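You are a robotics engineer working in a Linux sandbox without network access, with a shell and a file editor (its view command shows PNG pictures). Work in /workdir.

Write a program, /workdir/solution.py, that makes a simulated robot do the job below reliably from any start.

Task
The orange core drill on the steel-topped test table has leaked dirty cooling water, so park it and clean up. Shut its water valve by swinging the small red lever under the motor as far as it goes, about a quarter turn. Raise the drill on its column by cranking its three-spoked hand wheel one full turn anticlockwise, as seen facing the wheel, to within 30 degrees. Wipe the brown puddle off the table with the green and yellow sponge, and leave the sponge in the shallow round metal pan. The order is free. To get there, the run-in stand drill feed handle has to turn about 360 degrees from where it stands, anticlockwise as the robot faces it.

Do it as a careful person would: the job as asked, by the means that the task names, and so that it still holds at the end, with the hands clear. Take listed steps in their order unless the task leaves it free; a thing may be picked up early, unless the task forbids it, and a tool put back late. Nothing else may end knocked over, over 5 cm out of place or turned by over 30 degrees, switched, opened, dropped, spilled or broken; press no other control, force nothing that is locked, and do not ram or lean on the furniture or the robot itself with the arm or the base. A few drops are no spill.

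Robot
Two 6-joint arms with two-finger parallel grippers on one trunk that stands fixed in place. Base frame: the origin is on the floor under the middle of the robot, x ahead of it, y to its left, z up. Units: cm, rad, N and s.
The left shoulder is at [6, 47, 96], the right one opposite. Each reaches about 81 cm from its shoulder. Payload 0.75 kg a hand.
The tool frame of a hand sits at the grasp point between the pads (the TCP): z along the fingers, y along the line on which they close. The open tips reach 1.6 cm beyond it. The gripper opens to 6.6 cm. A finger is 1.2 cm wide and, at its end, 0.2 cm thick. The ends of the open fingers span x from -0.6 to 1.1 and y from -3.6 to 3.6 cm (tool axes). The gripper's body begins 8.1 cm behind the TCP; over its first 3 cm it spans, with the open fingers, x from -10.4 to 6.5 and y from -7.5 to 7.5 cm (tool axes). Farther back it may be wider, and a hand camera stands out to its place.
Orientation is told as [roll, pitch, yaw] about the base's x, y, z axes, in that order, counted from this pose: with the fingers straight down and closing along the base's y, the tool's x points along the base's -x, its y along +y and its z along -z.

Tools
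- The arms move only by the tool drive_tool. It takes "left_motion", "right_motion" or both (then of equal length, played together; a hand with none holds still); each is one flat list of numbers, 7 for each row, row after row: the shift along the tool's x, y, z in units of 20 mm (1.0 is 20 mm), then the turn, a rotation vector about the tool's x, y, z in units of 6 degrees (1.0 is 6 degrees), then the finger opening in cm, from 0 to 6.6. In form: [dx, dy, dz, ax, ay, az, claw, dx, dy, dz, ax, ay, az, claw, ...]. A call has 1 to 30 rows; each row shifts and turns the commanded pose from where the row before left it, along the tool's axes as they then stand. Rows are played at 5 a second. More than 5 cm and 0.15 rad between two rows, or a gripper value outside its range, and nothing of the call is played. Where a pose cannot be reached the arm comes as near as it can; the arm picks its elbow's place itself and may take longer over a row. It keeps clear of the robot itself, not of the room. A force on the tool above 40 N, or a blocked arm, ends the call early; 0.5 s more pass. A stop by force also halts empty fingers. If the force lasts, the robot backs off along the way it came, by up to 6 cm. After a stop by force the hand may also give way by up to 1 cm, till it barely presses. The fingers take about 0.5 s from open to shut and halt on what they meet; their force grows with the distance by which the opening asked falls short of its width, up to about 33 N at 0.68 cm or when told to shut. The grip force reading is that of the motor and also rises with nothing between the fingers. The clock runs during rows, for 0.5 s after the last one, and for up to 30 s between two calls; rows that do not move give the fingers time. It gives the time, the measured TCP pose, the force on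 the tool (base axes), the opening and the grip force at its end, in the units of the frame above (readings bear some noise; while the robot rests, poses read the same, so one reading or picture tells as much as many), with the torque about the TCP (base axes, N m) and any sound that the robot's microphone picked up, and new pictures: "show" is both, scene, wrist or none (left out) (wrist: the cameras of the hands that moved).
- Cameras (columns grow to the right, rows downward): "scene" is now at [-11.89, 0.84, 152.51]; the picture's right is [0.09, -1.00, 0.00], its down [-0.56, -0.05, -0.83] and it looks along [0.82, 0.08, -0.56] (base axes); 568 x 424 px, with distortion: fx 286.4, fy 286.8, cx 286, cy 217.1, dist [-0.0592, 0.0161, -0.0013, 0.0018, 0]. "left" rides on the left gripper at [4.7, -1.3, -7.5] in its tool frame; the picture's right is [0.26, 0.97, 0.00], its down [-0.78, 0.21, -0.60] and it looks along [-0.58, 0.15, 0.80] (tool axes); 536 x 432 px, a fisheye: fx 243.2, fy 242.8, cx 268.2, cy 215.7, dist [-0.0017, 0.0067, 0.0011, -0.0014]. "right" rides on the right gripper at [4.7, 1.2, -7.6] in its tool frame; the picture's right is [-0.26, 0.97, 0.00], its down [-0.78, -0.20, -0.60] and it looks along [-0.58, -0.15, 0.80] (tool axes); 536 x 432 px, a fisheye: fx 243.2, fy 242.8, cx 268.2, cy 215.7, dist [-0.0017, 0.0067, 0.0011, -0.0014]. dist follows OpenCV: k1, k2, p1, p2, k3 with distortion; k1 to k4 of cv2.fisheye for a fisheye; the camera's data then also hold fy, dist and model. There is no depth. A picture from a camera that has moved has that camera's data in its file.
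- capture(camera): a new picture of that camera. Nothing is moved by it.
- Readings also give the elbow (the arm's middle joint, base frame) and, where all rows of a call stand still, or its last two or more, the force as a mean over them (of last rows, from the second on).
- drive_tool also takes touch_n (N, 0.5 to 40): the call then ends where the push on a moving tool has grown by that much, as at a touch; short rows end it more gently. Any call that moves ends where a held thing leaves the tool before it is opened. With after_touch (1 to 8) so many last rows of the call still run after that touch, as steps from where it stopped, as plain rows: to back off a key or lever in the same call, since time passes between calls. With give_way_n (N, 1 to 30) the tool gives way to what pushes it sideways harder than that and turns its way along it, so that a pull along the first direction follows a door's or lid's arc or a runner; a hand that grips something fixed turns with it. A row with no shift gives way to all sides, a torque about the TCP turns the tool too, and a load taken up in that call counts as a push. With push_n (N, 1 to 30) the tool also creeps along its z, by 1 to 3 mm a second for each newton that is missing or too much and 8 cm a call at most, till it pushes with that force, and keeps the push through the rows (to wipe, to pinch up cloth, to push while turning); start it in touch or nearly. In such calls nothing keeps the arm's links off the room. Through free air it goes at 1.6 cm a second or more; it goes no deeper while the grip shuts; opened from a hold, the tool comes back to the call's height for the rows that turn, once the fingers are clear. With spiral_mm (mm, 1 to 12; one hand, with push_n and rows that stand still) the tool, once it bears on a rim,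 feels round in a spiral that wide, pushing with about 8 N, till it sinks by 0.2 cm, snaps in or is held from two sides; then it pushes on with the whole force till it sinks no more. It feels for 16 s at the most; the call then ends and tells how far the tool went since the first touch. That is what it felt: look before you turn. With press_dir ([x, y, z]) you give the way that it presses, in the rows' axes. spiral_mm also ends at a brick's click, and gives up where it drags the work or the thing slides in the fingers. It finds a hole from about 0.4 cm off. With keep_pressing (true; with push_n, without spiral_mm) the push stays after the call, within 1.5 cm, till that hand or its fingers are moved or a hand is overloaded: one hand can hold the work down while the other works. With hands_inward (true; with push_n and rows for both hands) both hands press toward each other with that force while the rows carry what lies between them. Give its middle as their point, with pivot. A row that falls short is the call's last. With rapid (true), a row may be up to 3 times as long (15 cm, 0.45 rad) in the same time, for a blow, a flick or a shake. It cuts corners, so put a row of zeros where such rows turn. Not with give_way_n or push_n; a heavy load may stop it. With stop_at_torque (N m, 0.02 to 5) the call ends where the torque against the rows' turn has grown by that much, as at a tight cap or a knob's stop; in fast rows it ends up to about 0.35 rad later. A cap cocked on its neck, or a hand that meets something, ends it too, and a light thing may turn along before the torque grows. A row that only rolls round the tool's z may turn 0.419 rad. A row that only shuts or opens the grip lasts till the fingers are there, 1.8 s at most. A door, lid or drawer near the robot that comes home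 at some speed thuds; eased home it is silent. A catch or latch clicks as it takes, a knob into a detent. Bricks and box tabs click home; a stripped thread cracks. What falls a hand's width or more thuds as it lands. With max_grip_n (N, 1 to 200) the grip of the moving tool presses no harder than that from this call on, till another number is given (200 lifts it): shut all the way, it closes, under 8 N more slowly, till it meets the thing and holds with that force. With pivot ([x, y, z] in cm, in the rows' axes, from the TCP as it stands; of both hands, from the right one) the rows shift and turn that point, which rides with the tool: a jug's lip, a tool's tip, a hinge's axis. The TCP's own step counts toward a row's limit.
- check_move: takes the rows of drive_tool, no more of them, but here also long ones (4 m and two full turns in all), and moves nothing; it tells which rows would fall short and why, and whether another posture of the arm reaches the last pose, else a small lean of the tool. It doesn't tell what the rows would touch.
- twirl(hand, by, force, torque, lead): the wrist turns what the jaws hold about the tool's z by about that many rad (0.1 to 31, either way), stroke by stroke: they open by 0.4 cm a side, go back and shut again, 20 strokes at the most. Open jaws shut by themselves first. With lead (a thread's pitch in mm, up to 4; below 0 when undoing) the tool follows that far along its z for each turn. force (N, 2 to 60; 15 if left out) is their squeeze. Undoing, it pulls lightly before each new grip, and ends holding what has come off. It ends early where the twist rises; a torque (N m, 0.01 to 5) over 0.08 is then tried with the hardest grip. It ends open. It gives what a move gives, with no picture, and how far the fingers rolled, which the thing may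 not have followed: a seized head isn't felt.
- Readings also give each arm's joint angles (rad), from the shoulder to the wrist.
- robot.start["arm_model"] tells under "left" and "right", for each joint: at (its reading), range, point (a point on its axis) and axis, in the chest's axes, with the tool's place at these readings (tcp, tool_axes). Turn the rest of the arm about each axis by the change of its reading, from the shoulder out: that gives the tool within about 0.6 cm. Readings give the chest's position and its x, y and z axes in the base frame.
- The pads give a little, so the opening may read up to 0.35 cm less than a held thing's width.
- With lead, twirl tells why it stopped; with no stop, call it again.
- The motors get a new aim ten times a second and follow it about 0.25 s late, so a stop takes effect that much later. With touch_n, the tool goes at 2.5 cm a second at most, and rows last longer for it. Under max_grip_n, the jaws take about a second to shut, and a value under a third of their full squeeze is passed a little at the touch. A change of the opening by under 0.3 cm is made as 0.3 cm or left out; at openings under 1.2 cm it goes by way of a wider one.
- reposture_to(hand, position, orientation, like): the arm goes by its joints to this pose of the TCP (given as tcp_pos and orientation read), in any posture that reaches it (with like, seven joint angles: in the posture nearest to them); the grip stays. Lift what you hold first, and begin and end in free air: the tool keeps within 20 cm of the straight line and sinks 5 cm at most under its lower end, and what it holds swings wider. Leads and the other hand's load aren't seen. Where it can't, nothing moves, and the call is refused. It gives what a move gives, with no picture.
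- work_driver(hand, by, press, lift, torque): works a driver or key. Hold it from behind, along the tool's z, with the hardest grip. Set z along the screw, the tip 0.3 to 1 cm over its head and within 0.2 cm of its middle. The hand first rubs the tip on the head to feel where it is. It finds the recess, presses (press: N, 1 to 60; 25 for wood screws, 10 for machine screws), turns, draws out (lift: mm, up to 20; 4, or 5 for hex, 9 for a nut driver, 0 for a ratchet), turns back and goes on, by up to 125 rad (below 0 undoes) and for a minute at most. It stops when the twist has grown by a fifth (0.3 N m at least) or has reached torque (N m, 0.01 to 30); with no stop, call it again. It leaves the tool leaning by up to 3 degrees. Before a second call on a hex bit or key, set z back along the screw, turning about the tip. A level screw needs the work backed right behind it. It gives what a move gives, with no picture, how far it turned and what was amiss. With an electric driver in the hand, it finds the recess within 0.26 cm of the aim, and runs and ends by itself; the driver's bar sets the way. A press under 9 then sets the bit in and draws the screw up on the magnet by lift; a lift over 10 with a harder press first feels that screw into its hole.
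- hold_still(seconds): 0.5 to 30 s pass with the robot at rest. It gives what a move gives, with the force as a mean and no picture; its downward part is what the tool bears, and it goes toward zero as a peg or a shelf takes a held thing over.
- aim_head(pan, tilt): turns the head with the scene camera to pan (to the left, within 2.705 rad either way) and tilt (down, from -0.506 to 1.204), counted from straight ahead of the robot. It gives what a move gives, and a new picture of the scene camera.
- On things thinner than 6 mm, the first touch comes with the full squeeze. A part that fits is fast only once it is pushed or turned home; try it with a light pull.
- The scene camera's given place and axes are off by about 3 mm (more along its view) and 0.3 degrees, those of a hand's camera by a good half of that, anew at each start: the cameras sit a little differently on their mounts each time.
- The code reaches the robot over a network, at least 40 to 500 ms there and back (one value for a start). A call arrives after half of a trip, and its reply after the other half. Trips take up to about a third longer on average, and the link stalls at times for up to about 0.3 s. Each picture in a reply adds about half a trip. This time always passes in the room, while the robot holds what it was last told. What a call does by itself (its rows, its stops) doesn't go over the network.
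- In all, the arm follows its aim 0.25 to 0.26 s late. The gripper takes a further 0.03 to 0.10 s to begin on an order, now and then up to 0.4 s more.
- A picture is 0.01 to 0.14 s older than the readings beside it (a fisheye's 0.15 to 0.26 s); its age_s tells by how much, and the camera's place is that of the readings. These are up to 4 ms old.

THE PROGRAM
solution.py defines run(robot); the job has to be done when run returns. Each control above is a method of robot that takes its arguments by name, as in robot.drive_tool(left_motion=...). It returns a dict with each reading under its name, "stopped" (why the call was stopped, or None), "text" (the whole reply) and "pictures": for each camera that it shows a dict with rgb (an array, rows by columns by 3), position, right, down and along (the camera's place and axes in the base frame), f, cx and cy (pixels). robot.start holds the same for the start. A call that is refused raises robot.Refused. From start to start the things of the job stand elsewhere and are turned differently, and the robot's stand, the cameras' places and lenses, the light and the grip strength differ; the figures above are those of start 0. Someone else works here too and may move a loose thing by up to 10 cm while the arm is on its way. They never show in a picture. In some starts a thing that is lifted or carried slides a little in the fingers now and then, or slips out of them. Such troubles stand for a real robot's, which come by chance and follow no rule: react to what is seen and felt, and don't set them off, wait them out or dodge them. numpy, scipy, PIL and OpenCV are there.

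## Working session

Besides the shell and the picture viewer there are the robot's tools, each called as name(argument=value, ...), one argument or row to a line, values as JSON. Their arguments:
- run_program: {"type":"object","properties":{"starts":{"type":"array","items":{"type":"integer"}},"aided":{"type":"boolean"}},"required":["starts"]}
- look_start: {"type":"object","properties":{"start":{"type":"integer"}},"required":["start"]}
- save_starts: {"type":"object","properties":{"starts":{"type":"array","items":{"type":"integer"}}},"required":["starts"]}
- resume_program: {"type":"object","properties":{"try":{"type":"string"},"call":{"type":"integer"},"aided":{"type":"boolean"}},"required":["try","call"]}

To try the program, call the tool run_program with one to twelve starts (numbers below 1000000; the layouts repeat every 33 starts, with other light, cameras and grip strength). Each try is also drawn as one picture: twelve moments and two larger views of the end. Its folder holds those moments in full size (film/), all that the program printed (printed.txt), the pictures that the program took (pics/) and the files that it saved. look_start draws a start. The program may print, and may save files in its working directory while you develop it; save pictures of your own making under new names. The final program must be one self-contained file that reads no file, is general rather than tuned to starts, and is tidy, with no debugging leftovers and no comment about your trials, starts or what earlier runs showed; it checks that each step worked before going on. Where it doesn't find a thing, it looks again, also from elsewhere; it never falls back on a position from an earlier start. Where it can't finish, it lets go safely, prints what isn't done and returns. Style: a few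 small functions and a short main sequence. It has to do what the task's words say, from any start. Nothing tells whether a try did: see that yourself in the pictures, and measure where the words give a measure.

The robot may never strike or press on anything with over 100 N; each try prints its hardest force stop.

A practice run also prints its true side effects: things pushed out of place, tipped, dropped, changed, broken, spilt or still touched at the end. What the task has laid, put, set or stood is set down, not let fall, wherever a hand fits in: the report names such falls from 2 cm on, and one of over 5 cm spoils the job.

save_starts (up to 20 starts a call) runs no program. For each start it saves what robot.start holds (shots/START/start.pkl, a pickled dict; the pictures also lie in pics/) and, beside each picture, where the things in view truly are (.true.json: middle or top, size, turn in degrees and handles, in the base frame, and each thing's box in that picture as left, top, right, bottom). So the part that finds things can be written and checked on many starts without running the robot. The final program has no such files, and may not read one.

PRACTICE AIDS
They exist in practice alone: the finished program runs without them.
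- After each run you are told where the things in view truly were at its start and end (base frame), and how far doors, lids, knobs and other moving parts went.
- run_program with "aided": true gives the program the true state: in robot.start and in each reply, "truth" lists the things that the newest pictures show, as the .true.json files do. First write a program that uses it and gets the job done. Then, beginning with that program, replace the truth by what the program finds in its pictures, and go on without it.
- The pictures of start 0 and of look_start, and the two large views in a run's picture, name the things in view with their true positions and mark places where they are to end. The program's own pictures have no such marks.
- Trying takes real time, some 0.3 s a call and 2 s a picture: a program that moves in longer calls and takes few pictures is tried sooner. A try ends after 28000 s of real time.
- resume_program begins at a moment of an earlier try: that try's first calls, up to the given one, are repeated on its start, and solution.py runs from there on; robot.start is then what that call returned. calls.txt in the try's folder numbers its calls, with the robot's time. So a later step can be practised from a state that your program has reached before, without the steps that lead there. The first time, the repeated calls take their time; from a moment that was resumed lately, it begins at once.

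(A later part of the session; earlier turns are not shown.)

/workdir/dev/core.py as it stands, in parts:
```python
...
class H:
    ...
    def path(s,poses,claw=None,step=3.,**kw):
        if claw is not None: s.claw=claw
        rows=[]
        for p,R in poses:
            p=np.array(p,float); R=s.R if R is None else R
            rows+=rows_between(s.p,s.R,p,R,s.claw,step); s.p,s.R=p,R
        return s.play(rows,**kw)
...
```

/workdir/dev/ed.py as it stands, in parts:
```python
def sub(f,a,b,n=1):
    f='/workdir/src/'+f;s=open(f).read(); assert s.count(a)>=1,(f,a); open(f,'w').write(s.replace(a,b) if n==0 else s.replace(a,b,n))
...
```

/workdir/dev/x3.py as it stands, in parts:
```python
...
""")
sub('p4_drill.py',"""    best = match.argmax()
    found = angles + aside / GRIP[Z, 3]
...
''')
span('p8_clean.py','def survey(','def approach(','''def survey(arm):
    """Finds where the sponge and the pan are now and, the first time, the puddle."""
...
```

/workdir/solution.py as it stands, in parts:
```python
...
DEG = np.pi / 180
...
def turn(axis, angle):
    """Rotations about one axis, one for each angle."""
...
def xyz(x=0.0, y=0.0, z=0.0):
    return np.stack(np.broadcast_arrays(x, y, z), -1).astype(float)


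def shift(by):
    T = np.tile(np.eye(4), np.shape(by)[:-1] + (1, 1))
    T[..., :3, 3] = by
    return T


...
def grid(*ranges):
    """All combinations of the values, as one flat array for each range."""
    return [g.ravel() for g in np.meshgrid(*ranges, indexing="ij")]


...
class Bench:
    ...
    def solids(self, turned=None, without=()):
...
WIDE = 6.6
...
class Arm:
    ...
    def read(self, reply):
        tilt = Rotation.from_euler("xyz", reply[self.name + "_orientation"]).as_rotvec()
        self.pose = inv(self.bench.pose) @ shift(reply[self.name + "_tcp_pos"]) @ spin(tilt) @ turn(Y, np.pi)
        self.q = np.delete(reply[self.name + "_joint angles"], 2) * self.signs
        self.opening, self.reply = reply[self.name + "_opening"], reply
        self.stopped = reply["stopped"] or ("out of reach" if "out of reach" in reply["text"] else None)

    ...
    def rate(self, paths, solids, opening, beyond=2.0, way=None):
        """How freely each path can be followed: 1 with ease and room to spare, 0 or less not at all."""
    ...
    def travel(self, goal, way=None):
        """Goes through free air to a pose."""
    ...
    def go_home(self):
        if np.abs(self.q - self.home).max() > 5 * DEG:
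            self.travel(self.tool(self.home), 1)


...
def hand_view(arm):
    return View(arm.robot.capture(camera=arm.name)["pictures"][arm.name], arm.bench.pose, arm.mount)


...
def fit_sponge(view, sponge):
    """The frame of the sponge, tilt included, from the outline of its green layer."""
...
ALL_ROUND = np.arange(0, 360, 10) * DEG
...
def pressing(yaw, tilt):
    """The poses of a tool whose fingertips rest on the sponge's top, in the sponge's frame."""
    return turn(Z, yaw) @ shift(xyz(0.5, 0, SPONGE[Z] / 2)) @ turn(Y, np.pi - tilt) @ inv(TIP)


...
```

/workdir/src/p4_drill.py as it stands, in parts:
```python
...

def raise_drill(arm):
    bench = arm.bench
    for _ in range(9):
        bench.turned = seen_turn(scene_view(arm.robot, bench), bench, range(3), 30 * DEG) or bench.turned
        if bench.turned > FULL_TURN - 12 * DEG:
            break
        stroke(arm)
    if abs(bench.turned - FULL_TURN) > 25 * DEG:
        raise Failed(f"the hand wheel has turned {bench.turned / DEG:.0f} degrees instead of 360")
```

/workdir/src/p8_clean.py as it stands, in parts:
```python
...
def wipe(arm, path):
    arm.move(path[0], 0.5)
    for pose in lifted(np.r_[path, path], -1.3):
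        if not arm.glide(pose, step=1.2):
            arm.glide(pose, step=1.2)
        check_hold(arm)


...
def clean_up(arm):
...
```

```bash
cd /workdir; cat src/p7*.py src/p8*.py src/p9*.py
```

```text
# ---------------------------------------------------------------- planning the work with the sponge

PINCH, SPREAD, CARRY, DEPTH = 3.6, 4.0, 4.6, 2.45
CORNER = shift(xyz(0.85, 0, 1.6))
ALL_ROUND = np.arange(0, 360, 10) * DEG
OUTLINE = xyz(*grid(np.linspace(-4.6, 4.6, 5), np.linspace(-3.1, 3.1, 4)), 1.2)


def holding(tilt, height=-DEPTH):
    """The poses, in the sponge's frame, of a tool on its way to hold it: the fingertips that high over its top."""
    back = shift(xyz(z=-np.add(height, DEPTH) / np.cos(tilt)))
    return shift(xyz(-0.3, 0, SPONGE[Z] / 2 - DEPTH)) @ turn(Y, np.pi - tilt) @ inv(CORNER) @ back


def pressing(yaw, tilt):
    """The poses of a tool whose fingertips rest on the sponge's top, in the sponge's frame."""
    return turn(Z, yaw) @ shift(xyz(0.5, 0, SPONGE[Z] / 2)) @ turn(Y, np.pi - tilt) @ inv(TIP)


def sponge_room(bench, paths):
    """The least room round the sponge on each path of frames."""
    points = carry(paths, OUTLINE)
    room = np.minimum(gap(points, bench.solids(without=["sponge"])), gap(carry(bench.pose, points), TRUNK) + 1)
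    return room.min((-1, -2))


def wipes(stain):
    """Paths of a sponge that goes sideways over the near part of the stain and back over the far part."""
    paths = []
    for facing in turn(Z, ALL_ROUND):
        seen = carry(inv(facing), stain)
        (near, right, _), (far, left, _) = seen.min(0) + xyz(3.0, -0.5), seen.max(0) - xyz(3.0, 0.8)
        paths.append(facing @ shift(xyz([near, near, far, far], [right, left, left, right], TOP + SPONGE[Z] / 2)))
    return np.array(paths)


def lays(bench):
    """Paths, of one frame each, of a sponge that lies in the pan: in its middle, unless the trunk overhangs that."""
    offsets = xyz(*grid([-1.1, 0, 1.1], [-1.1, 0, 1.1]))
    room = np.minimum(gap(carry(bench.pose, bench.pan + offsets + xyz(z=6)), TRUNK), 4.5)
    spot = bench.pan + offsets[np.argmax(room - 0.1 * norm(offsets, axis=1))]
    return shift(spot + xyz(z=SPONGE[Z] / 2 + 0.3)) @ turn(Z, ALL_ROUND[:, None])


def ferrying(start, goals, bow):
    """The frames of a sponge on a bowed way to over each goal, just high enough to pass the pan's rim."""
    share = np.linspace(1, 0, 5)[:, None]
    back, yaw = (place(start) - place(goals))[:, None] * xyz(1, 1), twist(inv(goals) @ start)[:, Z, None]
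    by = back * share + np.cross([0, 0, bow], back) * np.sin(np.pi * share)
    return lifted(shift(by) @ goals[:, None] @ turn(Z, yaw * share.T), CARRY)


def rate_held(arm, tilt, paths):
    """How freely the held sponge can follow each path."""
    ease = arm.rate(paths @ holding(tilt), arm.bench.solids(without=["sponge"]), PINCH, beyond=-2)
    return ease + 0.05 * np.minimum(sponge_room(arm.bench, paths), 0)


def rate_onward(arm, tilt, paths, later=1.0):
    """For each heading of the held sponge: the worth of the best of these paths that it is readily turned to."""
    return maximum_filter1d(np.minimum(rate_held(arm, tilt, paths), later), 13, mode="wrap")


def plan_ferry(arm, tilt, start, paths):
    """The way there and the frames of the best of these paths, from which the pan can still be reached."""
    enough, plans = np.minimum(3 * rate_onward(arm, tilt, lays(arm.bench)), 0.7), []
    for bow in (0, -0.35, 0.35):
        ways = ferrying(start, paths[:, 0], bow)
        worth = np.minimum(rate_held(arm, tilt, np.concatenate([ways, paths], 1)), enough)
        worth -= 0.1 * norm(twist(inv(start) @ paths[:, 0]), axis=1) + 0.15 * abs(bow)
        plans += zip(worth, ways, paths)
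    return max(plans, key=lambda plan: plan[0])[1:]


def plan_holds(arm, sponges):
    """For each frame of the sponge: the worth, the end and the tilt of the best way to take it."""
    bench, plans = arm.bench, []
    onward = shift((bench.puddle.mean(0) - place(sponges))[:, None] * xyz(1, 1) * xyz(*[[0, 0, 0.2, 0.4]] * 3))
    free = (sponge_room(bench, lifted(onward @ sponges[:, None], [2, CARRY, CARRY, CARRY])) + 0.5) / 2
    for tilt in np.arange(15, 36, 5) * DEG:
        rest = rate_onward(arm, tilt, wipes(bench.puddle), rate_onward(arm, tilt, lays(bench)))
        for end in (0, np.pi):
            paths = sponges[:, None] @ turn(Z, end) @ holding(tilt, [6, 2, -DEPTH])
            pick = np.minimum(arm.rate(paths, bench.solids(without=["sponge"]), WIDE, beyond=-2), free)
            later = np.interp(twist(sponges)[:, Z] + end, ALL_ROUND, rest, period=2 * np.pi)
            worth = 0.8 * np.minimum(pick, 3 * later) + 0.2 * np.minimum(pick, later)
            plans.append(np.broadcast_arrays(worth, end, tilt))
    plans = np.array(plans)
    return plans[plans[:, 0].argmax(0), :, np.arange(len(sponges))]


def plan_nudge(arm):
    """The frames in which the sponge is slid and turned to where it is easier to take, and the tool's pose on it."""
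    bench = arm.bench
    x, y, yaw = grid([-2.5, -1.2, 0, 1.2], np.arange(-9, 4, 3), np.arange(-75, 76, 15) * DEG)
    shifts = shift(xyz(x, y)[:, None] * np.array([0, 0.4, 0.7, 0.9, 1])[:, None])
    paths = shifts @ bench.sponge @ turn(Z, yaw[:, None] * np.array([0, 0.1, 0.4, 0.7, 1]))
    clear = sponge_room(bench, paths) > min(0.3, sponge_room(bench, bench.sponge[None]) - 0.1)
    clear &= place(paths)[:, -1, Y] < max(LEFT - 4, place(bench.sponge)[Y] + 0.1)
    paths, effort = paths[clear], norm([2 * x, y, 4 * yaw], axis=0)[clear]
    worth = np.clip(plan_holds(arm, paths[:, -1])[:, 0], 0, 0.65)
    worth -= 0.012 * effort + 0.03 * (worth < 0.2) * norm(place(paths[:, -1]) - bench.puddle.mean(0), axis=1)
    presses = pressing(*grid(ALL_ROUND, [25 * DEG, 35 * DEG, 45 * DEG]))
    for k in np.argsort(-worth)[:40]:
        poses = np.concatenate([paths[k, :1] @ presses[:, None] @ STAND_OFF, paths[k] @ presses[:, None]], 1)
        ease = arm.rate(poses, bench.solids(without=["sponge"]), SPREAD, beyond=-1)
        if ease.max() > 0.1:
            return paths[k], presses[ease.argmax()]
    raise Failed("the sponge is out of reach")
# ---------------------------------------------------------------- cleaning up

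def lookouts(arm):
    """Takes the arm home, then to places over the table, and gives the pictures that can be had from each."""
    for spot in (None, xyz(-14, 50, TOP), xyz(-20, 38, TOP), xyz(-10, 58, TOP)):
        if spot is None:
            arm.go_home()
        else:
            poses = shift(spot) @ pressing(*grid(ALL_ROUND, [0, 15 * DEG, 30 * DEG])) @ shift(xyz(z=-20))
            arm.travel(poses[arm.rate(poses[:, None], arm.bench.solids(), WIDE).argmax()])
        yield scene_view(arm.robot, arm.bench)
        yield hand_view(arm)


def survey(arm):
    """Finds where the sponge and the pan are now and, the first time, the puddle."""
    missing = {"sponge": seen_sponge, "pan": seen_pan, **({"puddle": seen_puddle} if arm.bench.puddle is None else {})}
    for view in lookouts(arm):
        for name, find in list(missing.items()):
            found = find(view)
            if found is not None:
                setattr(arm.bench, name, found)
                del missing[name]
        if not missing:
            return
    raise Failed(f"the {' and the '.join(missing)} could not be found")


def seen_dirt(arm):
    """The brown water that is left where the puddle was; None if there is none."""
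    points = np.vstack(seen_stains(scene_view(arm.robot, arm.bench)) + [np.empty((0, 3))])
    points = points[gap(points, balls(arm.bench.puddle[::25], 0)) < 1.5]
    return points if len(points) > 50 else None


def approach(arm, sponge, look):
    """Comes to this pose in the sponge's frame, and gives that frame as the arm's camera tells it."""
    arm.travel(sponge @ look)
    view = hand_view(arm)
    seen = seen_sponge(view)
    if seen is not None:
        moved, yaw = place(seen - sponge), wrap(twist(inv(sponge) @ seen)[Z], np.pi)
        if norm(moved) < 4 and abs(yaw) < 15 * DEG:
            return fit_sponge(view, shift(moved) @ sponge @ turn(Z, yaw))
    raise Failed("the sponge is no longer where it was")


def nudge(arm):
    """Slides and turns the sponge under the fingertips."""
    frames, press = plan_nudge(arm)
    felt = approach(arm, frames[0], lifted(press @ STAND_OFF, 1))
    path = shift(place(felt - frames[0])) @ frames @ press
    arm.grip(SPREAD)
    arm.move(lifted(path[0], 0.5), 0.4)
    arm.glide(*lifted(path, -1.7), step=0.8)
    arm.move(lifted(arm.pose, 4), 1.0)


def check_hold(arm):
    if arm.reply[arm.name + "_grip_force"] < 4.5:
        raise Failed("the sponge is not held")


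def sink(arm, sponge, pose):
    """Steers the fingertips to their place at this pose in the sponge's frame, and gives that frame as seen then."""
    by = place((sponge @ pose - arm.pose) @ CORNER)
    by -= arm.pose[:3, Z] * min(by @ arm.pose[:3, Z], 0)  # drawing back would bring the joints' backlash into play
    arm.glide(arm.pointing(shift(by) @ arm.pose), step=0.5)
    seen = fit_sponge(hand_view(arm), sponge)
    return seen


def take(arm, end, tilt):
    """Grips the sponge. The jaws barely span it, and a finger that catches on its edge would roll it over.

    Gives the shift from where things are to where the arm reckons them."""
    sponge = arm.bench.sponge @ turn(Z, end)
    felt = approach(arm, sponge, holding(tilt, 6))
    arm.move(felt @ holding(tilt, 3.5), 0.4)
    for step, height in enumerate([2, 1, 0.35, 0.35, 0.35]):
        felt = sink(arm, felt, holding(tilt, height))
        if step > 1 and abs(place(inv(felt) @ arm.pose @ CORNER)[Y]) < 0.06:
            break
    if norm(twist(inv(felt) @ sink(arm, felt, holding(tilt, -1.3)))) > 3 * DEG:
        raise Failed("a finger caught on the sponge's edge")
    arm.glide(arm.pointing(felt @ holding(tilt)), step=0.5)
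    arm.grip(PINCH)
    check_hold(arm)
    return shift(place(felt - sponge))


def ferry(arm, tilt, error, paths):
    """Carries the held sponge to over the start of the best of these paths, and gives the tool's poses on that path."""
    way, path = plan_ferry(arm, tilt, inv(error) @ arm.pose @ inv(holding(tilt)), paths)
    for pose in error @ way @ holding(tilt):
        if not arm.move(pose, 0.7):
            raise Failed("the sponge could not be carried")
        check_hold(arm)
    return error @ path @ holding(tilt)


def wipe(arm, path):
    arm.move(path[0], 0.5)
    for pose in lifted(np.r_[path, path], -1.3):
        if not arm.glide(pose, step=1.2):
            arm.glide(pose, step=1.2)
        check_hold(arm)


def over_pan(arm, tilt, error):
    """Carries the sponge over the pan, wherever that is seen now, and gives the tool's pose for laying it in."""
    bench = arm.bench
    for _ in range(4):
        goal = ferry(arm, tilt, error, lays(bench))[0]
        moved = pan_offset(hand_view(arm), bench.pan + place(error))
        if norm(moved) < 1.2:
            return shift(moved) @ goal
        bench.pan = bench.pan + moved
    raise Failed("the pan was not found")


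def stir(arm):
    """Moves the fingertips once round a small circle."""
    circle = shift(1.3 * xyz(np.cos(ALL_ROUND[::4]), np.sin(ALL_ROUND[::4]))) @ arm.pose
    arm.glide(*map(arm.pointing, circle), arm.aim)


def lies_flat(arm, sponge):
    with suppress(Failed):
        return norm(twist(inv(sponge) @ fit_sponge(hand_view(arm), sponge))[:2]) < 9 * DEG
    return False


def lay(arm, tilt, goal):
    """Sets the sponge down in the pan. Stirring gets it off the rim and leaves room all round for letting go."""
    arm.move(lifted(goal, 3.5), 0.3)
    arm.move(goal, 0.5)
    sponge = arm.pose @ inv(holding(tilt))
    stir(arm)
    arm.let_go()
    for _ in range(3):
        if lies_flat(arm, sponge):
            return
        arm.grip(SPREAD)
        arm.move(sponge @ holding(tilt, -1.2), 0.5, step=0.6)
        stir(arm)
        arm.move(lifted(arm.pose, 4), 1.0)
        arm.grip(WIDE)


def use_sponge(arm, dirt, end, tilt):
    """Takes the sponge, wipes until the table is clean and lays the sponge in the pan, or else back on the table."""
    error = take(arm, end, tilt)
    low = place(arm.pose)[Z]
    try:
        for _ in range(3):
            if dirt is not None:
                wipe(arm, ferry(arm, tilt, error, wipes(dirt)))
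            goal = over_pan(arm, tilt, error)
            dirt = seen_dirt(arm)
            if dirt is None:
                break
    except Failed:
        check_hold(arm)
        with suppress(Failed):
            ferry(arm, tilt, error, wipes(arm.bench.puddle))
        arm.move(lifted(arm.pose, low - place(arm.pose)[Z]))
        raise
    lay(arm, tilt, goal)


def clean_up(arm):
    bench, trouble = arm.bench, "the table is not clean, or the sponge not in the pan"
    for attempt in range(9):
        survey(arm)
        dirt = seen_dirt(arm)
        if gap(bench.puddle, balls(place(bench.sponge)[None], 4)).min() < 0:
            dirt = bench.puddle
        if dirt is None and norm((place(bench.sponge) - bench.pan)[:2]) < 3:
            return
        worth, *hold = plan_holds(arm, bench.sponge[None])[0]
        try:
            if worth < max(0.35 - 0.08 * attempt, 0.05):
                nudge(arm)
            else:
                use_sponge(arm, dirt, *hold)
        except Failed as failure:
            trouble = failure
        arm.let_go()
    raise Failed(trouble)
# ---------------------------------------------------------------- the job

def find_bench(robot):
    """The bench, looked for with the head turned other ways if it is not seen at first."""
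    bench = fit_bench(robot.start["pictures"]["scene"])
    for pan in (0.0, 0.4, -0.4, 0.8, -0.8):
        bench = bench or fit_bench(robot.aim_head(pan=pan, tilt=0.6)["pictures"]["scene"])
    return bench


def nearest(arms, x, y):
    return min(arms, key=lambda arm: norm(place(arm.shoulder)[:2] - [x, y]))


def carry_out(step, arm, what):
    """Does one step; where it fails, lets go and tries once more, then tells what is not done."""
    for first in (True, False):
        try:
            return step(arm)
        except (Failed, arm.robot.Refused) as failure:
            print(f"Trying again to {what}: {failure}." if first else f"NOT DONE: could not {what}: {failure}.")
        with suppress(Failed, arm.robot.Refused):
            arm.let_go()


def run(robot):
    bench = find_bench(robot)
    if bench is None:
        print("NOT DONE: nothing of the job, as the test table was not found.")
        return
    arms = [Arm(robot, bench, name) for name in ("left", "right")]
    at_drill, at_puddle = nearest(arms, -25, 0), nearest(arms, -15, 50)
    carry_out(raise_drill, at_drill, "raise the drill")
    carry_out(shut_valve, at_drill, "shut the water valve")
    carry_out(Arm.go_home, at_drill, "take the hand clear of the drill")
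    carry_out(clean_up, at_puddle, "wipe up and leave the sponge in the pan")
    carry_out(Arm.go_home, at_puddle, "take the hand clear of the table")
```

```bash
cd /workdir; cat dev/devlog.py dev/brief.sh dev/ed.py; ls runs | tail -20
```

```text
import pickle, sys, builtins, time as _time
np.set_printoptions(precision=1, suppress=True, linewidth=220)
LOG, VIEWS = [], [0]
_T0 = _time.time()
_out = open('log.txt', 'w', buffering=1)
def print(*a, **k): builtins.print(*a, **k, file=_out)
say = builtins.print
def TRUTH(r):
    t = r.get('truth') or []
    return {x['name'].replace('run-in stand drill ', ''): x for x in (t['things'] if isinstance(t, dict) else t)}
def WHO(n=2):
    f = sys._getframe(n); names = []
    while f and len(names) < 6 and f.f_code.co_name != 'run':
        names.append(f.f_code.co_name); f = f.f_back
    return '<'.join(n for n in names if n not in ('glide', 'play', 'note', 'keep', 'swing'))
def facts(bench, T, who):
    tr = ''
    if ('stroke' in who or 'raise' in who) and 'feed handle' in T: tr = 'wheel %.0f' % T['feed handle']['now']
    elif 'valve' in who or 'lever' in who: tr = 'valve %s' % T.get('water valve', {}).get('now')
    elif 'sponge' in T:
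        c = np.array(T['sponge']['corners']); e = max([c[1] - c[0], c[2] - c[1]], key=lambda v: norm(v[:2]))
        e = inv(bench.pose)[:3, :3] @ e
        tr = 'sp %s %.0f' % (carry(inv(bench.pose), np.array([T['sponge']['centre']]))[0], wrap(np.arctan2(e[1], e[0]), np.pi) / DEG)
    return tr
_play = Arm.play
_swing = Arm.swing
def swing(s, q):
    try: ok = _swing(s, q)
    except s.robot.Refused as e:
        print('   REFUSED', e, s.q / DEG, q / DEG); raise
    return note(s, [s.tool(q)], ok)
Arm.swing = swing
def play(s, poses, claw=None, **kw):
    return note(s, poses, _play(s, poses, claw, **kw))
def note(s, poses, ok):
    r = s.reply; who = WHO(1)
    F = inv(s.bench.pose)[:3, :3] @ r[s.name + '_force']
    LOG.append(dict(h=s.name, who=who, r={k: v for k, v in r.items() if k != 'pictures'}, aim=poses[-1], pose=s.pose, q=s.q, qaim=s.joints(poses[-1]), bench=s.bench.pose, mount=s.bench.mount, turned=s.bench.turned, claw=float(s.claw), state={k: v for k, v in vars(s.bench).items()}))
    pickle.dump(LOG, open('log.pkl', 'wb'))
    stop = (s.stopped or '').replace('out of reach','STOP short').replace('the force on the tool passed its limit', 'F').replace('stopped in row', 'STOP').replace('(%s hand)' % s.name, '').split('(the read')[0]
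    print('%5.1f %s %-18s n%d' % (r['clock'], s.name[0], who[:18], len(poses)), place(s.pose), 'lag', place(poses[-1]) - place(s.pose), 'F', F.round().astype(int), 'op %.1f' % s.opening, (np.nan_to_num(s.q) / DEG).round().astype(int), facts(s.bench, TRUTH(r), who), stop[:70])
    return ok
Arm.play = play
def keep(robot, bench, camera, arm=None):
    r = robot.capture(camera=camera); who = WHO(2); VIEWS[0] += 1
    p = r['pictures'][camera]
    pickle.dump(dict(p=p, who=who, truth=TRUTH(r), state=dict(vars(bench)), pose=arm and arm.pose, mount=arm and arm.mount, opening=arm and arm.opening), open('view_%03d.pkl' % VIEWS[0], 'wb'))
    print('      view %d %s %s' % (VIEWS[0], camera, who), facts(bench, TRUTH(r), who))
    return p
def scene_view(robot, bench): return View(keep(robot, bench, 'scene'), bench.pose, bench.mount)
def hand_view(arm): return View(keep(arm.robot, arm.bench, arm.name, arm), arm.bench.pose, arm.mount)
def traced(name, show):
    f = globals()[name]
    def keep(*a, **k):
        try: r = f(*a, **k)
        except Failed as e:
            print('   FAILED', name, e); raise
        if show: print('   >', name, None if r is None else show(r, *a))
        return r
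    globals()[name] = keep
yaw_of = lambda T: wrap(twist(T)[Z], np.pi) / DEG
traced('seen_turn', lambda r, *a: '%.1f' % (r / DEG))
traced('seen_lever', lambda r, v, p: '%s %.1f' % (r[0] - p, r[1] / DEG))
traced('seen_sponge', lambda r, *a: '%s %.0f' % (place(r), yaw_of(r)))
traced('fit_sponge', lambda r, v, s: '%s %s' % (place(inv(s) @ r), twist(inv(s) @ r) / DEG))
traced('seen_pan', lambda r, *a: r)
traced('pan_offset', lambda r, *a: r)
traced('seen_puddle', lambda r, *a: len(r))
traced('seen_dirt', lambda r, *a: '%d %s' % (len(r), r.mean(0)))
traced('lies_flat', lambda r, *a: r)
traced('plan_nudge', lambda r, *a: '%s %.0f' % (place(r[0][-1] - r[0][0]), twist(inv(r[0][0]) @ r[0][-1])[Z] / DEG))
traced('sink', lambda r, arm, *a: place(inv(r) @ arm.pose @ CORNER).round(2).tolist())
for _n in ('use_sponge', 'nudge'): traced(_n, None)
_plan_holds = plan_holds
def plan_holds(arm, s):
    r = _plan_holds(arm, s)
    if len(s) == 1: print('   > hold %.2f end %.0f tilt %.0f' % (r[0][0], r[0][1] / DEG, r[0][2] / DEG))
    return r
#!/bin/bash
# brief.sh glob: one line of notable events per run
for r in /workdir/runs/$1; do echo "${r##*/}: $(grep -E "REFUSED|Trying|NOT|FAILED (use|nudge)|plan_nudge|pan_offset|> hold|seen_dirt [0-9]|lies_flat F|seen_turn None|seen_lever None|STOP short" $r/log.txt | sed -E 's/^ *> //; s/.*(r|l) ([a-z_]+)<.*STOP short/short(\2)/; s/ *REFUSED.*/REFUSED/; s/ end [0-9]+ tilt [0-9]+//; s/seen_dirt ([0-9]+).*/dirt \1/; s/plan_nudge.*/nudge/; s/pan_offset/pan/; s/ +/ /g' | cut -c1-90 | tr '\n' ';')"; done
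def sub(f,a,b,n=1):
    f='/workdir/src/'+f;s=open(f).read(); assert s.count(a)>=1,(f,a); open(f,'w').write(s.replace(a,b) if n==0 else s.replace(a,b,n))
def span(f,a,b,new):
    f='/workdir/src/'+f;s=open(f).read(); i=s.index(a); j=s.index(b,i) if b else len(s); open(f,'w').write(s[:i]+new+s[j:])
029_start28
030_start2
030_start26
030_start28
030_start4
030_start6
030_start9
031_start9
032_start9
033_start9
034_start9
035_start9
036_start34
036_start36
036_start39
036_start40
036_start41
036_start43
036_start44
036_start61
```

```bash
cd /workdir; python3 - <<'E'
import sys; sys.path.insert(0,'dev')
from ed import *
sub('p8_clean.py','''    seen = fit_sponge(hand_view(arm), sponge)
    return seen
''','''    return fit_sponge(hand_view(arm), sponge)
''')
sub('p8_clean.py','''def wipe(arm, path):
''','''def wipe(arm, path):
    """Rubs the sponge twice round the path, pressed lightly onto the table."""
''')
sub('p8_clean.py','''def clean_up(arm):
''','''def clean_up(arm):
    """Looks and acts by turns, till the table is seen clean and the sponge in the pan."""
''')
sub('p8_clean.py','''        if spot is None:
            arm.go_home()
        else:
            poses = shift(spot) @ pressing(*grid(ALL_ROUND, [0, 15 * DEG, 30 * DEG])) @ shift(xyz(z=-20))
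            arm.travel(poses[arm.rate(poses[:, None], arm.bench.solids(), WIDE).argmax()])
''','''        if spot is None:
            arm.go_home()
        else:
            poses = shift(spot) @ pressing(*grid(ALL_ROUND, [0, 15 * DEG, 30 * DEG])) @ shift(xyz(z=-20))
            ease = arm.rate(poses[:, None], arm.bench.solids(), WIDE)
            if ease.max() <= 0:
                continue
            arm.travel(poses[ease.argmax()])
''')
sub('p4_drill.py','''def raise_drill(arm):
''','''def raise_drill(arm):
    """Cranks the wheel stroke by stroke, till it is seen to have made its full turn."""
''')
E
python3 dev/mk.py -; python3 -c "import ast;ast.parse(open('solution.py').read())"; cat dev/table.py dev/jumps.py
```

```text
"""table.py glob: first and last scene views of the table front, rectified -> pics/m.png"""
exec(open('/workdir/dev/offline.py').read())
from PIL import Image
cols=[]
for run in sorted(r for g in sys.argv[1:] for r in glob.glob('/workdir/runs/'+g)):
    V=[d for d in (pickle.load(open(f,'rb')) for f in sorted(glob.glob(run+'/view_*.pkl'))) if 'seen_dirt' in d['who']]
    if not V: continue
    ims=[]
    for d in (V[0],V[-1]):
        v=View(d['p'],d['state']['pose'],d['state']['mount']);plane=front_of_table(TOP,0.15)[::-1,::-1][:,30:-50]
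        im=np.nan_to_num(np.moveaxis(v.colours(plane),0,-1)).astype(np.uint8).copy()
        cv2.putText(im,run.split('/')[-1],(2,12),0,0.45,(255,0,0),1);ims.append(im)
    cols.append(np.vstack(ims))
n=min(len(cols),4 if len(cols)<=8 else 6)
while len(cols)%n: cols.append(cols[0]*0)
Image.fromarray(np.vstack([np.hstack(cols[k:k+n]) for k in range(0,len(cols),n)])).save('/workdir/pics/m.png')
import pickle,glob,sys,numpy as np
for run in sorted(r for g in sys.argv[1:] for r in glob.glob('/workdir/runs/'+g)):
    try: L=pickle.load(open(run+'/log.pkl','rb'))
    except Exception: continue
    last={};out=[]
    for e in L:
        t=e['r'].get('truth') or []
        t=t['things'] if isinstance(t,dict) else t
        tcp=np.array([e['r']['left_tcp_pos'],e['r']['right_tcp_pos']])
        for x in t:
            if x['name'] in('sponge','drip pan'):
                c=np.array(x['centre']);d=np.linalg.norm(tcp-c,axis=1).min()
                if x['name'] in last:
                    c0,d0=last[x['name']]
                    if np.linalg.norm(c-c0)>1.5 and (min(d,d0)>7 or x['name']!='sponge'): out.append((x['name'],e['r']['clock'],e['who'][:20],(c-c0).round(1).tolist()))
                last[x['name']]=c,d
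    if out: print(run.split('/')[-1],out)
```

run_program(
  starts=[171,193,200,203,210,215,219,229],
)

```text
start 171: the program ran to its end; ended at 334 s after 174 calls; force stops 8, the hardest at 63 N; side effects: none; picture: runs/037_start171/film.png
truly, at the start (base frame, cm): run-in stand drill water valve middle [25.3, -71.3, 92.1], turned to 80.0 degrees (shut 0.0, open 80.0); run-in stand drill feed handle middle [26.2, -60.4, 108.5], turned to 0.1 degrees (shut 0.0, open 360.0); sponge middle [61.3, -22.1, 73.6]; drip pan middle [52.7, -13.1, 73.5], turned -135.0 degrees; run-in stand drill carriage lock middle [40.0, -59.0, 109.0], turned to 0.0 degrees (shut 0.0, open 180.0); run-in stand drill carriage middle [27.4, -71.6, 110.5], slid to -0.0 (shut 0.0, open 26.0); run-in stand drill plug middle [55.7, -50.1, 86.0], turned -135.0 degrees; run-in stand drill cord middle [46.6, -67.5, 84.8]; run-in stand drill spindle middle [22.6, -76.4, 88.0], turned to 0.0 degrees (shut 0.0, open 360.0)
truly, at the end (base frame, cm): run-in stand drill water valve middle [25.3, -71.3, 100.8], turned to 80.0 degrees (shut 0.0, open 80.0); run-in stand drill feed handle middle [26.2, -60.4, 117.1], turned to -353.4 degrees (shut 0.0, open 360.0); sponge middle [51.6, -14.0, 73.9]; drip pan middle [52.3, -13.3, 73.5], turned -134.0 degrees; run-in stand drill carriage middle [27.4, -71.6, 119.2], slid to 8.63 (shut 0.0, open 26.0); run-in stand drill switch middle [31.2, -68.2, 131.9], turned to -25.0 degrees (shut -25.0, open 25.0); run-in stand drill spindle middle [22.6, -76.4, 96.7], turned to 0.0 degrees (shut 0.0, open 360.0); run-in stand drill cord middle [45.0, -67.2, 89.8]; run-in stand drill plug middle [55.7, -50.1, 86.0], turned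 -135.0 degrees
truly, parts that move: run-in stand drill water valve turns from 0 (shut) to 80 (open) degrees: 80 at the start, 80 to 80 on the way, 80 at the end; run-in stand drill feed handle turns from 0 (shut) to 360 (open) degrees: 0.1 at the start, -353.4 to 0.1 on the way, -353.4 at the end; run-in stand drill carriage lock turns from 0 (shut) to 180 (open) degrees: 0 at the start, 0 to 0 on the way, -0 at the end; run-in stand drill carriage slides from 0 (shut) to 260 (open) mm: -0 at the start, -0 to 86.4 on the way, 86.3 at the end; run-in stand drill spindle turns from 0 (shut) to 360 (open) degrees: 0 at the start, 0 to 0 on the way, 0 at the end; run-in stand drill switch turns from -25 (shut) to 25 (open) degrees: -25 at the start, -25 to -25 on the way, -25 at the end; run-in stand volts dial turns from 0 (shut) to 180 (open) degrees: 0 at the start, 0 to 0 on the way, 0 at the end; run-in stand power switch turns from 0 (shut) to 90 (open) degrees: 0 at the start, 0 to 0 on the way, 0 at the end

start 193: the program ran to its end; ended at 189 s after 138 calls; force stops 7, the hardest at 40 N; side effects: none; picture: runs/037_start193/film.png
truly, at the start (base frame, cm): run-in stand drill water valve middle [74.9, 35.9, 92.1], turned to 80.0 degrees (shut 0.0, open 80.0); run-in stand drill feed handle middle [63.9, 36.8, 108.5], turned to 0.1 degrees (shut 0.0, open 360.0); sponge middle [24.1, 76.2, 73.6]; drip pan middle [16.6, 63.3, 73.5], turned -45.0 degrees; run-in stand drill carriage lock middle [62.5, 50.6, 109.0], turned to 0.0 degrees (shut 0.0, open 180.0); run-in stand drill plug middle [53.6, 66.3, 86.0], turned -45.0 degrees; run-in stand drill switch middle [71.7, 41.8, 123.3], turned to -25.0 degrees (shut -25.0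, open 25.0)
truly, at the end (base frame, cm): run-in stand drill water valve middle [73.7, 37.1, 102.9], turned to 0.0 degrees (shut 0.0, open 80.0); run-in stand drill feed handle middle [63.9, 36.8, 117.1], turned to -352.8 degrees (shut 0.0, open 360.0); sponge middle [14.9, 64.0, 73.9]; drip pan middle [14.7, 63.4, 73.5], turned -44.0 degrees; run-in stand drill carriage lock middle [62.5, 50.6, 117.6], turned to 0.0 degrees (shut 0.0, open 180.0); run-in stand drill plug middle [53.6, 66.3, 86.0], turned -45.0 degrees; run-in stand drill switch middle [71.7, 41.8, 131.9], turned to -25.0 degrees (shut -25.0, open 25.0)
truly, parts that move: run-in stand drill water valve turns from 0 (shut) to 80 (open) degrees: 80 at the start, -0 to 80 on the way, 0 at the end; run-in stand drill feed handle turns from 0 (shut) to 360 (open) degrees: 0.1 at the start, -354.2 to 0.1 on the way, -352.8 at the end; run-in stand drill carriage lock turns from 0 (shut) to 180 (open) degrees: 0 at the start, 0 to 0 on the way, 0 at the end; run-in stand drill switch turns from -25 (shut) to 25 (open) degrees: -25 at the start, -25 to -25 on the way, -25 at the end; run-in stand drill carriage slides from 0 (shut) to 260 (open) mm: -0 at the start, -0 to 86.5 on the way, 86.2 at the end; run-in stand volts dial turns from 0 (shut) to 180 (open) degrees: 0 at the start, 0 to 0 on the way, 0 at the end; run-in stand drill spindle turns from 0 (shut) to 360 (open) degrees: 0 at the start, 0 to 0 on the way, 0 at the end; run-in stand power switch turns from 0 (shut) to 90 (open) degrees: 0 at the start, 0 to 0 on the way, 0 at the end

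start 200: the program ran to its end; ended at 231 s after 144 calls; force stops 0; side effects: none; picture: runs/037_start200/film.png
truly, at the start (base frame, cm): run-in stand drill water valve middle [73.3, -37.5, 92.1], turned to 80.0 degrees (shut 0.0, open 80.0); run-in stand drill feed handle middle [66.2, -29.2, 108.5], turned to 0.1 degrees (shut 0.0, open 360.0); sponge middle [70.6, 23.8, 73.6]; drip pan middle [51.5, 23.0, 73.5], turned -90.0 degrees
truly, at the end (base frame, cm): run-in stand drill water valve middle [73.3, -35.9, 102.9], turned to 0.0 degrees (shut 0.0, open 80.0); run-in stand drill feed handle middle [66.2, -29.2, 117.1], turned to -352.7 degrees (shut 0.0, open 360.0); sponge middle [51.9, 23.0, 73.9]; drip pan middle [51.6, 22.7, 73.5], turned -90.0 degrees
truly, parts that move: run-in stand drill water valve turns from 0 (shut) to 80 (open) degrees: 80 at the start, -0 to 80 on the way, 0 at the end; run-in stand drill feed handle turns from 0 (shut) to 360 (open) degrees: 0.1 at the start, -353.5 to 0.3 on the way, -352.7 at the end; run-in stand drill switch turns from -25 (shut) to 25 (open) degrees: -25 at the start, -25 to -25 on the way, -25 at the end; run-in stand drill carriage slides from 0 (shut) to 260 (open) mm: -0 at the start, -0.1 to 86.4 on the way, 86.2 at the end; run-in stand drill carriage lock turns from 0 (shut) to 180 (open) degrees: 0 at the start, 0 to 0 on the way, -0 at the end; run-in stand drill spindle turns from 0 (shut) to 360 (open) degrees: 0 at the start, 0 to 0 on the way, 0 at the end; run-in stand volts dial turns from 0 (shut) to 180 (open) degrees: 0 at the start, 0 to 0 on the way, 0 at the end; run-in stand power switch turns from 0 (shut) to 90 (open) degrees: 0 at the start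, 0 to 0 on the way, 0 at the end

start 203: the program ran to its end; ended at 241 s after 160 calls; force stops 5, the hardest at 40 N; side effects: none; picture: runs/037_start203/film.png
truly, at the start (base frame, cm): run-in stand drill water valve middle [73.3, -32.5, 92.1], turned to 80.0 degrees (shut 0.0, open 80.0); run-in stand drill feed handle middle [66.2, -24.2, 108.5], turned to 0.1 degrees (shut 0.0, open 360.0); sponge middle [65.7, 28.7, 73.6]; drip pan middle [51.5, 28.0, 73.5], turned -90.0 degrees
truly, at the end (base frame, cm): run-in stand drill water valve middle [73.3, -30.9, 103.1], turned to 0.0 degrees (shut 0.0, open 80.0); run-in stand drill feed handle middle [66.2, -24.2, 117.3], turned to -359.1 degrees (shut 0.0, open 360.0); sponge middle [51.8, 27.4, 73.9]; drip pan middle [51.5, 28.1, 73.5], turned -90.0 degrees
truly, parts that move: run-in stand drill water valve turns from 0 (shut) to 80 (open) degrees: 80 at the start, -0 to 80 on the way, 0 at the end; run-in stand drill feed handle turns from 0 (shut) to 360 (open) degrees: 0.1 at the start, -359.8 to 1.1 on the way, -359.1 at the end; run-in stand drill switch turns from -25 (shut) to 25 (open) degrees: -25 at the start, -25 to -25 on the way, -25 at the end; run-in stand drill carriage slides from 0 (shut) to 260 (open) mm: -0 at the start, -0.3 to 87.9 on the way, 87.7 at the end; run-in stand drill carriage lock turns from 0 (shut) to 180 (open) degrees: 0 at the start, 0 to 0 on the way, -0 at the end; run-in stand drill spindle turns from 0 (shut) to 360 (open) degrees: 0 at the start, 0 to 0 on the way, 0 at the end; run-in stand power switch turns from 0 (shut) to 90 (open) degrees: 0 at the start, 0 to 0 on the way, 0 at the end; run-in stand volts dial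 turns from 0 (shut) to 180 (open) degrees: 0 at the start, 0 to 0 on the way, 0 at the end

start 210: the program ran to its end; ended at 183 s after 122 calls; force stops 0; side effects: none; picture: runs/037_start210/film.png
truly, at the start (base frame, cm): run-in stand drill water valve middle [68.3, -32.5, 92.1], turned to 80.0 degrees (shut 0.0, open 80.0); run-in stand drill feed handle middle [61.2, -24.2, 108.5], turned to 0.1 degrees (shut 0.0, open 360.0); sponge middle [61.5, 28.3, 73.6]; drip pan middle [46.5, 28.0, 73.5], turned -90.0 degrees; run-in stand drill carriage middle [70.0, -31.3, 110.5], slid to -0.0 (shut 0.0, open 26.0)
truly, at the end (base frame, cm): run-in stand drill water valve middle [68.3, -30.9, 103.0], turned to 0.0 degrees (shut 0.0, open 80.0); run-in stand drill feed handle middle [61.2, -24.2, 117.2], turned to -356.1 degrees (shut 0.0, open 360.0); sponge middle [44.9, 27.9, 73.9]; drip pan middle [46.3, 28.2, 73.5], turned -89.0 degrees; run-in stand drill carriage middle [70.0, -31.3, 119.2], slid to 8.7 (shut 0.0, open 26.0); run-in stand drill spindle middle [70.0, -38.0, 96.7], turned to 0.0 degrees (shut 0.0, open 360.0)
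truly, parts that move: run-in stand drill water valve turns from 0 (shut) to 80 (open) degrees: 80 at the start, -0 to 80 on the way, 0 at the end; run-in stand drill feed handle turns from 0 (shut) to 360 (open) degrees: 0.1 at the start, -356.8 to 0.5 on the way, -356.1 at the end; run-in stand drill carriage slides from 0 (shut) to 260 (open) mm: -0 at the start, -0.1 to 87.2 on the way, 87 at the end; run-in stand drill switch turns from -25 (shut) to 25 (open) degrees: -25 at the start, -25 to -25 on the way, -25 at the end; run-in stand drill carriage lock turns from 0 (shut) to 180 (open) degrees: 0 at the start, 0 to 0 on the way, -0 at the end; run-in stand drill spindle turns from 0 (shut) to 360 (open) degrees: 0 at the start, 0 to 0 on the way, 0 at the end; run-in stand volts dial turns from 0 (shut) to 180 (open) degrees: 0 at the start, 0 to 0 on the way, 0 at the end; run-in stand power switch turns from 0 (shut) to 90 (open) degrees: 0 at the start, 0 to 0 on the way, 0 at the end

start 215: the program ran to its end; ended at 222 s after 147 calls; force stops 3, the hardest at 40 N; side effects: none; picture: runs/037_start215/film.png
truly, at the start (base frame, cm): run-in stand drill water valve middle [73.3, -32.5, 92.1], turned to 80.0 degrees (shut 0.0, open 80.0); run-in stand drill feed handle middle [66.2, -24.2, 108.5], turned to 0.1 degrees (shut 0.0, open 360.0); sponge middle [65.2, 29.7, 73.6]; drip pan middle [51.5, 28.0, 73.5], turned -90.0 degrees
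truly, at the end (base frame, cm): run-in stand drill water valve middle [73.3, -30.9, 102.7], turned to 0.0 degrees (shut 0.0, open 80.0); run-in stand drill feed handle middle [66.2, -24.2, 116.9], turned to -344.4 degrees (shut 0.0, open 360.0); sponge middle [52.7, 28.9, 73.9]; drip pan middle [52.0, 28.6, 73.5], turned -90.0 degrees
truly, parts that move: run-in stand drill water valve turns from 0 (shut) to 80 (open) degrees: 80 at the start, -0 to 80 on the way, 0 at the end; run-in stand drill feed handle turns from 0 (shut) to 360 (open) degrees: 0.1 at the start, -345.5 to 0.1 on the way, -344.4 at the end; run-in stand drill carriage slides from 0 (shut) to 260 (open) mm: -0 at the start, -0 to 84.4 on the way, 84.2 at the end; run-in stand drill switch turns from -25 (shut) to 25 (open) degrees: -25 at the start, -25 to -25 on the way, -25 at the end; run-in stand drill carriage lock turns from 0 (shut) to 180 (open) degrees: 0 at the start, 0 to 0 on the way, -0 at the end; run-in stand drill spindle turns from 0 (shut) to 360 (open) degrees: 0 at the start, 0 to 0 on the way, 0 at the end; run-in stand power switch turns from 0 (shut) to 90 (open) degrees: 0 at the start, 0 to 0 on the way, 0 at the end; run-in stand volts dial turns from 0 (shut) to 180 (open) degrees: 0 at the start, 0 to 0 on the way, 0 at the end

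start 219: the program ran to its end; ended at 246 s after 141 calls; force stops 1, the hardest at 40 N; side effects: none; picture: runs/037_start219/film.png
truly, at the start (base frame, cm): run-in stand drill water valve middle [73.3, -32.5, 92.1], turned to 80.0 degrees (shut 0.0, open 80.0); run-in stand drill feed handle middle [66.2, -24.2, 108.5], turned to 0.1 degrees (shut 0.0, open 360.0); sponge middle [70.4, 31.7, 73.6]; drip pan middle [54.2, 31.2, 73.5], turned -101.0 degrees
truly, at the end (base frame, cm): run-in stand drill water valve middle [73.3, -30.9, 103.2], turned to 0.0 degrees (shut 0.0, open 80.0); run-in stand drill feed handle middle [66.2, -24.2, 117.4], turned to -364.0 degrees (shut 0.0, open 360.0); sponge middle [54.5, 31.2, 73.9]; drip pan middle [54.0, 31.2, 73.5], turned -101.0 degrees
truly, parts that move: run-in stand drill water valve turns from 0 (shut) to 80 (open) degrees: 80 at the start, -0 to 80 on the way, 0 at the end; run-in stand drill feed handle turns from 0 (shut) to 360 (open) degrees: 0.1 at the start, -364.8 to 1.9 on the way, -364 at the end; run-in stand drill carriage slides from 0 (shut) to 260 (open) mm: -0 at the start, -0.5 to 89.1 on the way, 88.9 at the end; run-in stand drill switch turns from -25 (shut) to 25 (open) degrees: -25 at the start, -25 to -25 on the way, -25 at the end; run-in stand drill carriage lock turns from 0 (shut) to 180 (open) degrees: 0 at the start, 0 to 0 on the way, -0 at the end; run-in stand drill spindle turns from 0 (shut) to 360 (open) degrees: 0 at the start, 0 to 0 on the way, 0 at the end; run-in stand power switch turns from 0 (shut) to 90 (open) degrees: 0 at the start, 0 to 0 on the way, 0 at the end; run-in stand volts dial turns from 0 (shut) to 180 (open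) degrees: 0 at the start, 0 to 0 on the way, 0 at the end

start 229: the program ran to its end; ended at 177 s after 123 calls; force stops 1, the hardest at 40 N; side effects: none; picture: runs/037_start229/film.png
truly, at the start (base frame, cm): run-in stand drill water valve middle [73.3, -32.5, 92.1], turned to 80.0 degrees (shut 0.0, open 80.0); run-in stand drill feed handle middle [66.2, -24.2, 108.5], turned to 0.1 degrees (shut 0.0, open 360.0); sponge middle [66.2, 31.5, 73.6]; drip pan middle [51.5, 29.6, 73.5], turned -99.0 degrees
truly, at the end (base frame, cm): run-in stand drill water valve middle [73.3, -30.9, 103.1], turned to 0.0 degrees (shut 0.0, open 80.0); run-in stand drill feed handle middle [66.2, -24.2, 117.3], turned to -359.3 degrees (shut 0.0, open 360.0); sponge middle [50.6, 28.7, 73.9]; drip pan middle [51.6, 29.9, 73.5], turned -99.0 degrees
truly, parts that move: run-in stand drill water valve turns from 0 (shut) to 80 (open) degrees: 80 at the start, -0 to 80 on the way, 0 at the end; run-in stand drill feed handle turns from 0 (shut) to 360 (open) degrees: 0.1 at the start, -360 to 0.4 on the way, -359.3 at the end; run-in stand drill carriage slides from 0 (shut) to 260 (open) mm: -0 at the start, -0.1 to 88 on the way, 87.8 at the end; run-in stand drill switch turns from -25 (shut) to 25 (open) degrees: -25 at the start, -25 to -25 on the way, -25 at the end; run-in stand drill carriage lock turns from 0 (shut) to 180 (open) degrees: 0 at the start, 0 to 0 on the way, -0 at the end; run-in stand drill spindle turns from 0 (shut) to 360 (open) degrees: 0 at the start, 0 to 0 on the way, 0 at the end; run-in stand power switch turns from 0 (shut) to 90 (open) degrees: 0 at the start, 0 to 0 on the way, 0 at the end;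 run-in stand volts dial turns from 0 (shut) to 180 (open) degrees: 0 at the start, 0 to 0 on the way, 0 at the end
```

```bash
cd /workdir; cat runs/037_start171/printed.txt; bash dev/brief.sh '037*'; grep -nE "valve|lever|Trying|NOT" runs/037_start171/log.txt | cut -c1-200 | head -90
```

```text
037_start171: REFUSED;REFUSED;REFUSED;REFUSED;REFUSED;Trying again to shut the water valve: the right arm did not get where it was sent.;REFUSED;REFUSED;REFUSED;REFUSED;NOT DONE: could not shut the water valve: the right arm did not get where it was sent.;dirt 2785;hold 0.38;pan [ 0.2 -0.5 0. ];lies_flat False;
037_start193: dirt 2730;hold 0.36;pan [0. 0. 0.];
037_start200: dirt 2705;hold -0.72;nudge;dirt 2699;hold 0.45;pan [0. 0.2 0. ];
037_start203: dirt 2258;hold 0.36; FAILED use_sponge a finger caught on the sponge's edge;dirt 2220;hold 0.38;pan [-1. -4. -0.];pan [ 0.8 1.8 -0. ];pan [-0.2 -0.2 0. ];
037_start210: dirt 2792;hold 0.58;pan [ 0. 0.8 -0. ];
037_start215: dirt 2681;hold -0.72;nudge;dirt 2651;hold 0.61;pan [-0.2 0.2 0. ];
037_start219: dirt 2516;hold -0.72;nudge;dirt 2561;hold 0.52;pan [ 0. -0.8 0. ];
037_start229: dirt 2426;hold 0.63;pan [0. 0. 0.];
84:157.3 r travel<shut_valve< n1 [-23.1  -7.2 107.2] lag [-0.   0.   0.4] F [ 5  1 -6] op 6.6 [  13  -63  133  -28  111 -114] valve None 
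85:159.2 r travel<shut_valve< n1 [-30.8   0.6 111. ] lag [0.1 0.  0.4] F [ 2  2 -5] op 6.6 [-10 -72 125  12 105 -87] valve None 
86:160.7 r travel<shut_valve< n1 [-30.8   5.6 106.3] lag [-0.   0.3 -0. ] F [-4  1  3] op 6.6 [-18 -57 134  28 105 -64] valve None 
87:162.1 r travel<shut_valve< n1 [-30.9   9.5 103.6] lag [ 0.1  0.2 -0. ] F [-3 -1  6] op 6.6 [-27 -41 144  45 105 -42] valve None 
88:163.6 r travel<shut_valve< n1 [-28.8  12.5 103.1] lag [0.1 0.1 0. ] F [-1  1  6] op 6.6 [-37 -25 155  62 105 -20] valve None 
89:165.1 r travel<shut_valve< n1 [-20.4  12.1 102.8] lag [ 0.3 -0.   0. ] F [ 2 -1  7] op 6.6 [-53 -16 158  75 102  -5] valve None 
90:166.5 r travel<shut_valve< n1 [-14.6   7.8 102.8] lag [ 0.1 -0.1  0.1] F [3 1 5] op 6.6 [-68  -2 162  82 107  13] valve None 
91:167.9 r travel<shut_valve< n1 [-10.2   1.  101.9] lag [-0.  -0.1  0.1] F [ 4 -2  5] op 6.6 [-83  13 164  90 114  32] valve None 
93:169.8 r travel<shut_valve< n1 [-7.9 -3.9 99.9] lag [-0.  -0.1 -0.1] F [ 3 -4  6] op 6.6 [-92  17 166  98 111  40] valve None 
96:171.8 r travel<shut_valve< n1 [-7.2 -6.7 98.7] lag [-0.1 -0.1 -0.1] F [ 4 -3  6] op 6.6 [-96  20 167 102 110  44] valve None 
98:Trying again to shut the water valve: the right arm did not get where it was sent.
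104:NOT DONE: could not shut the water valve: the right arm did not get where it was sent.
```

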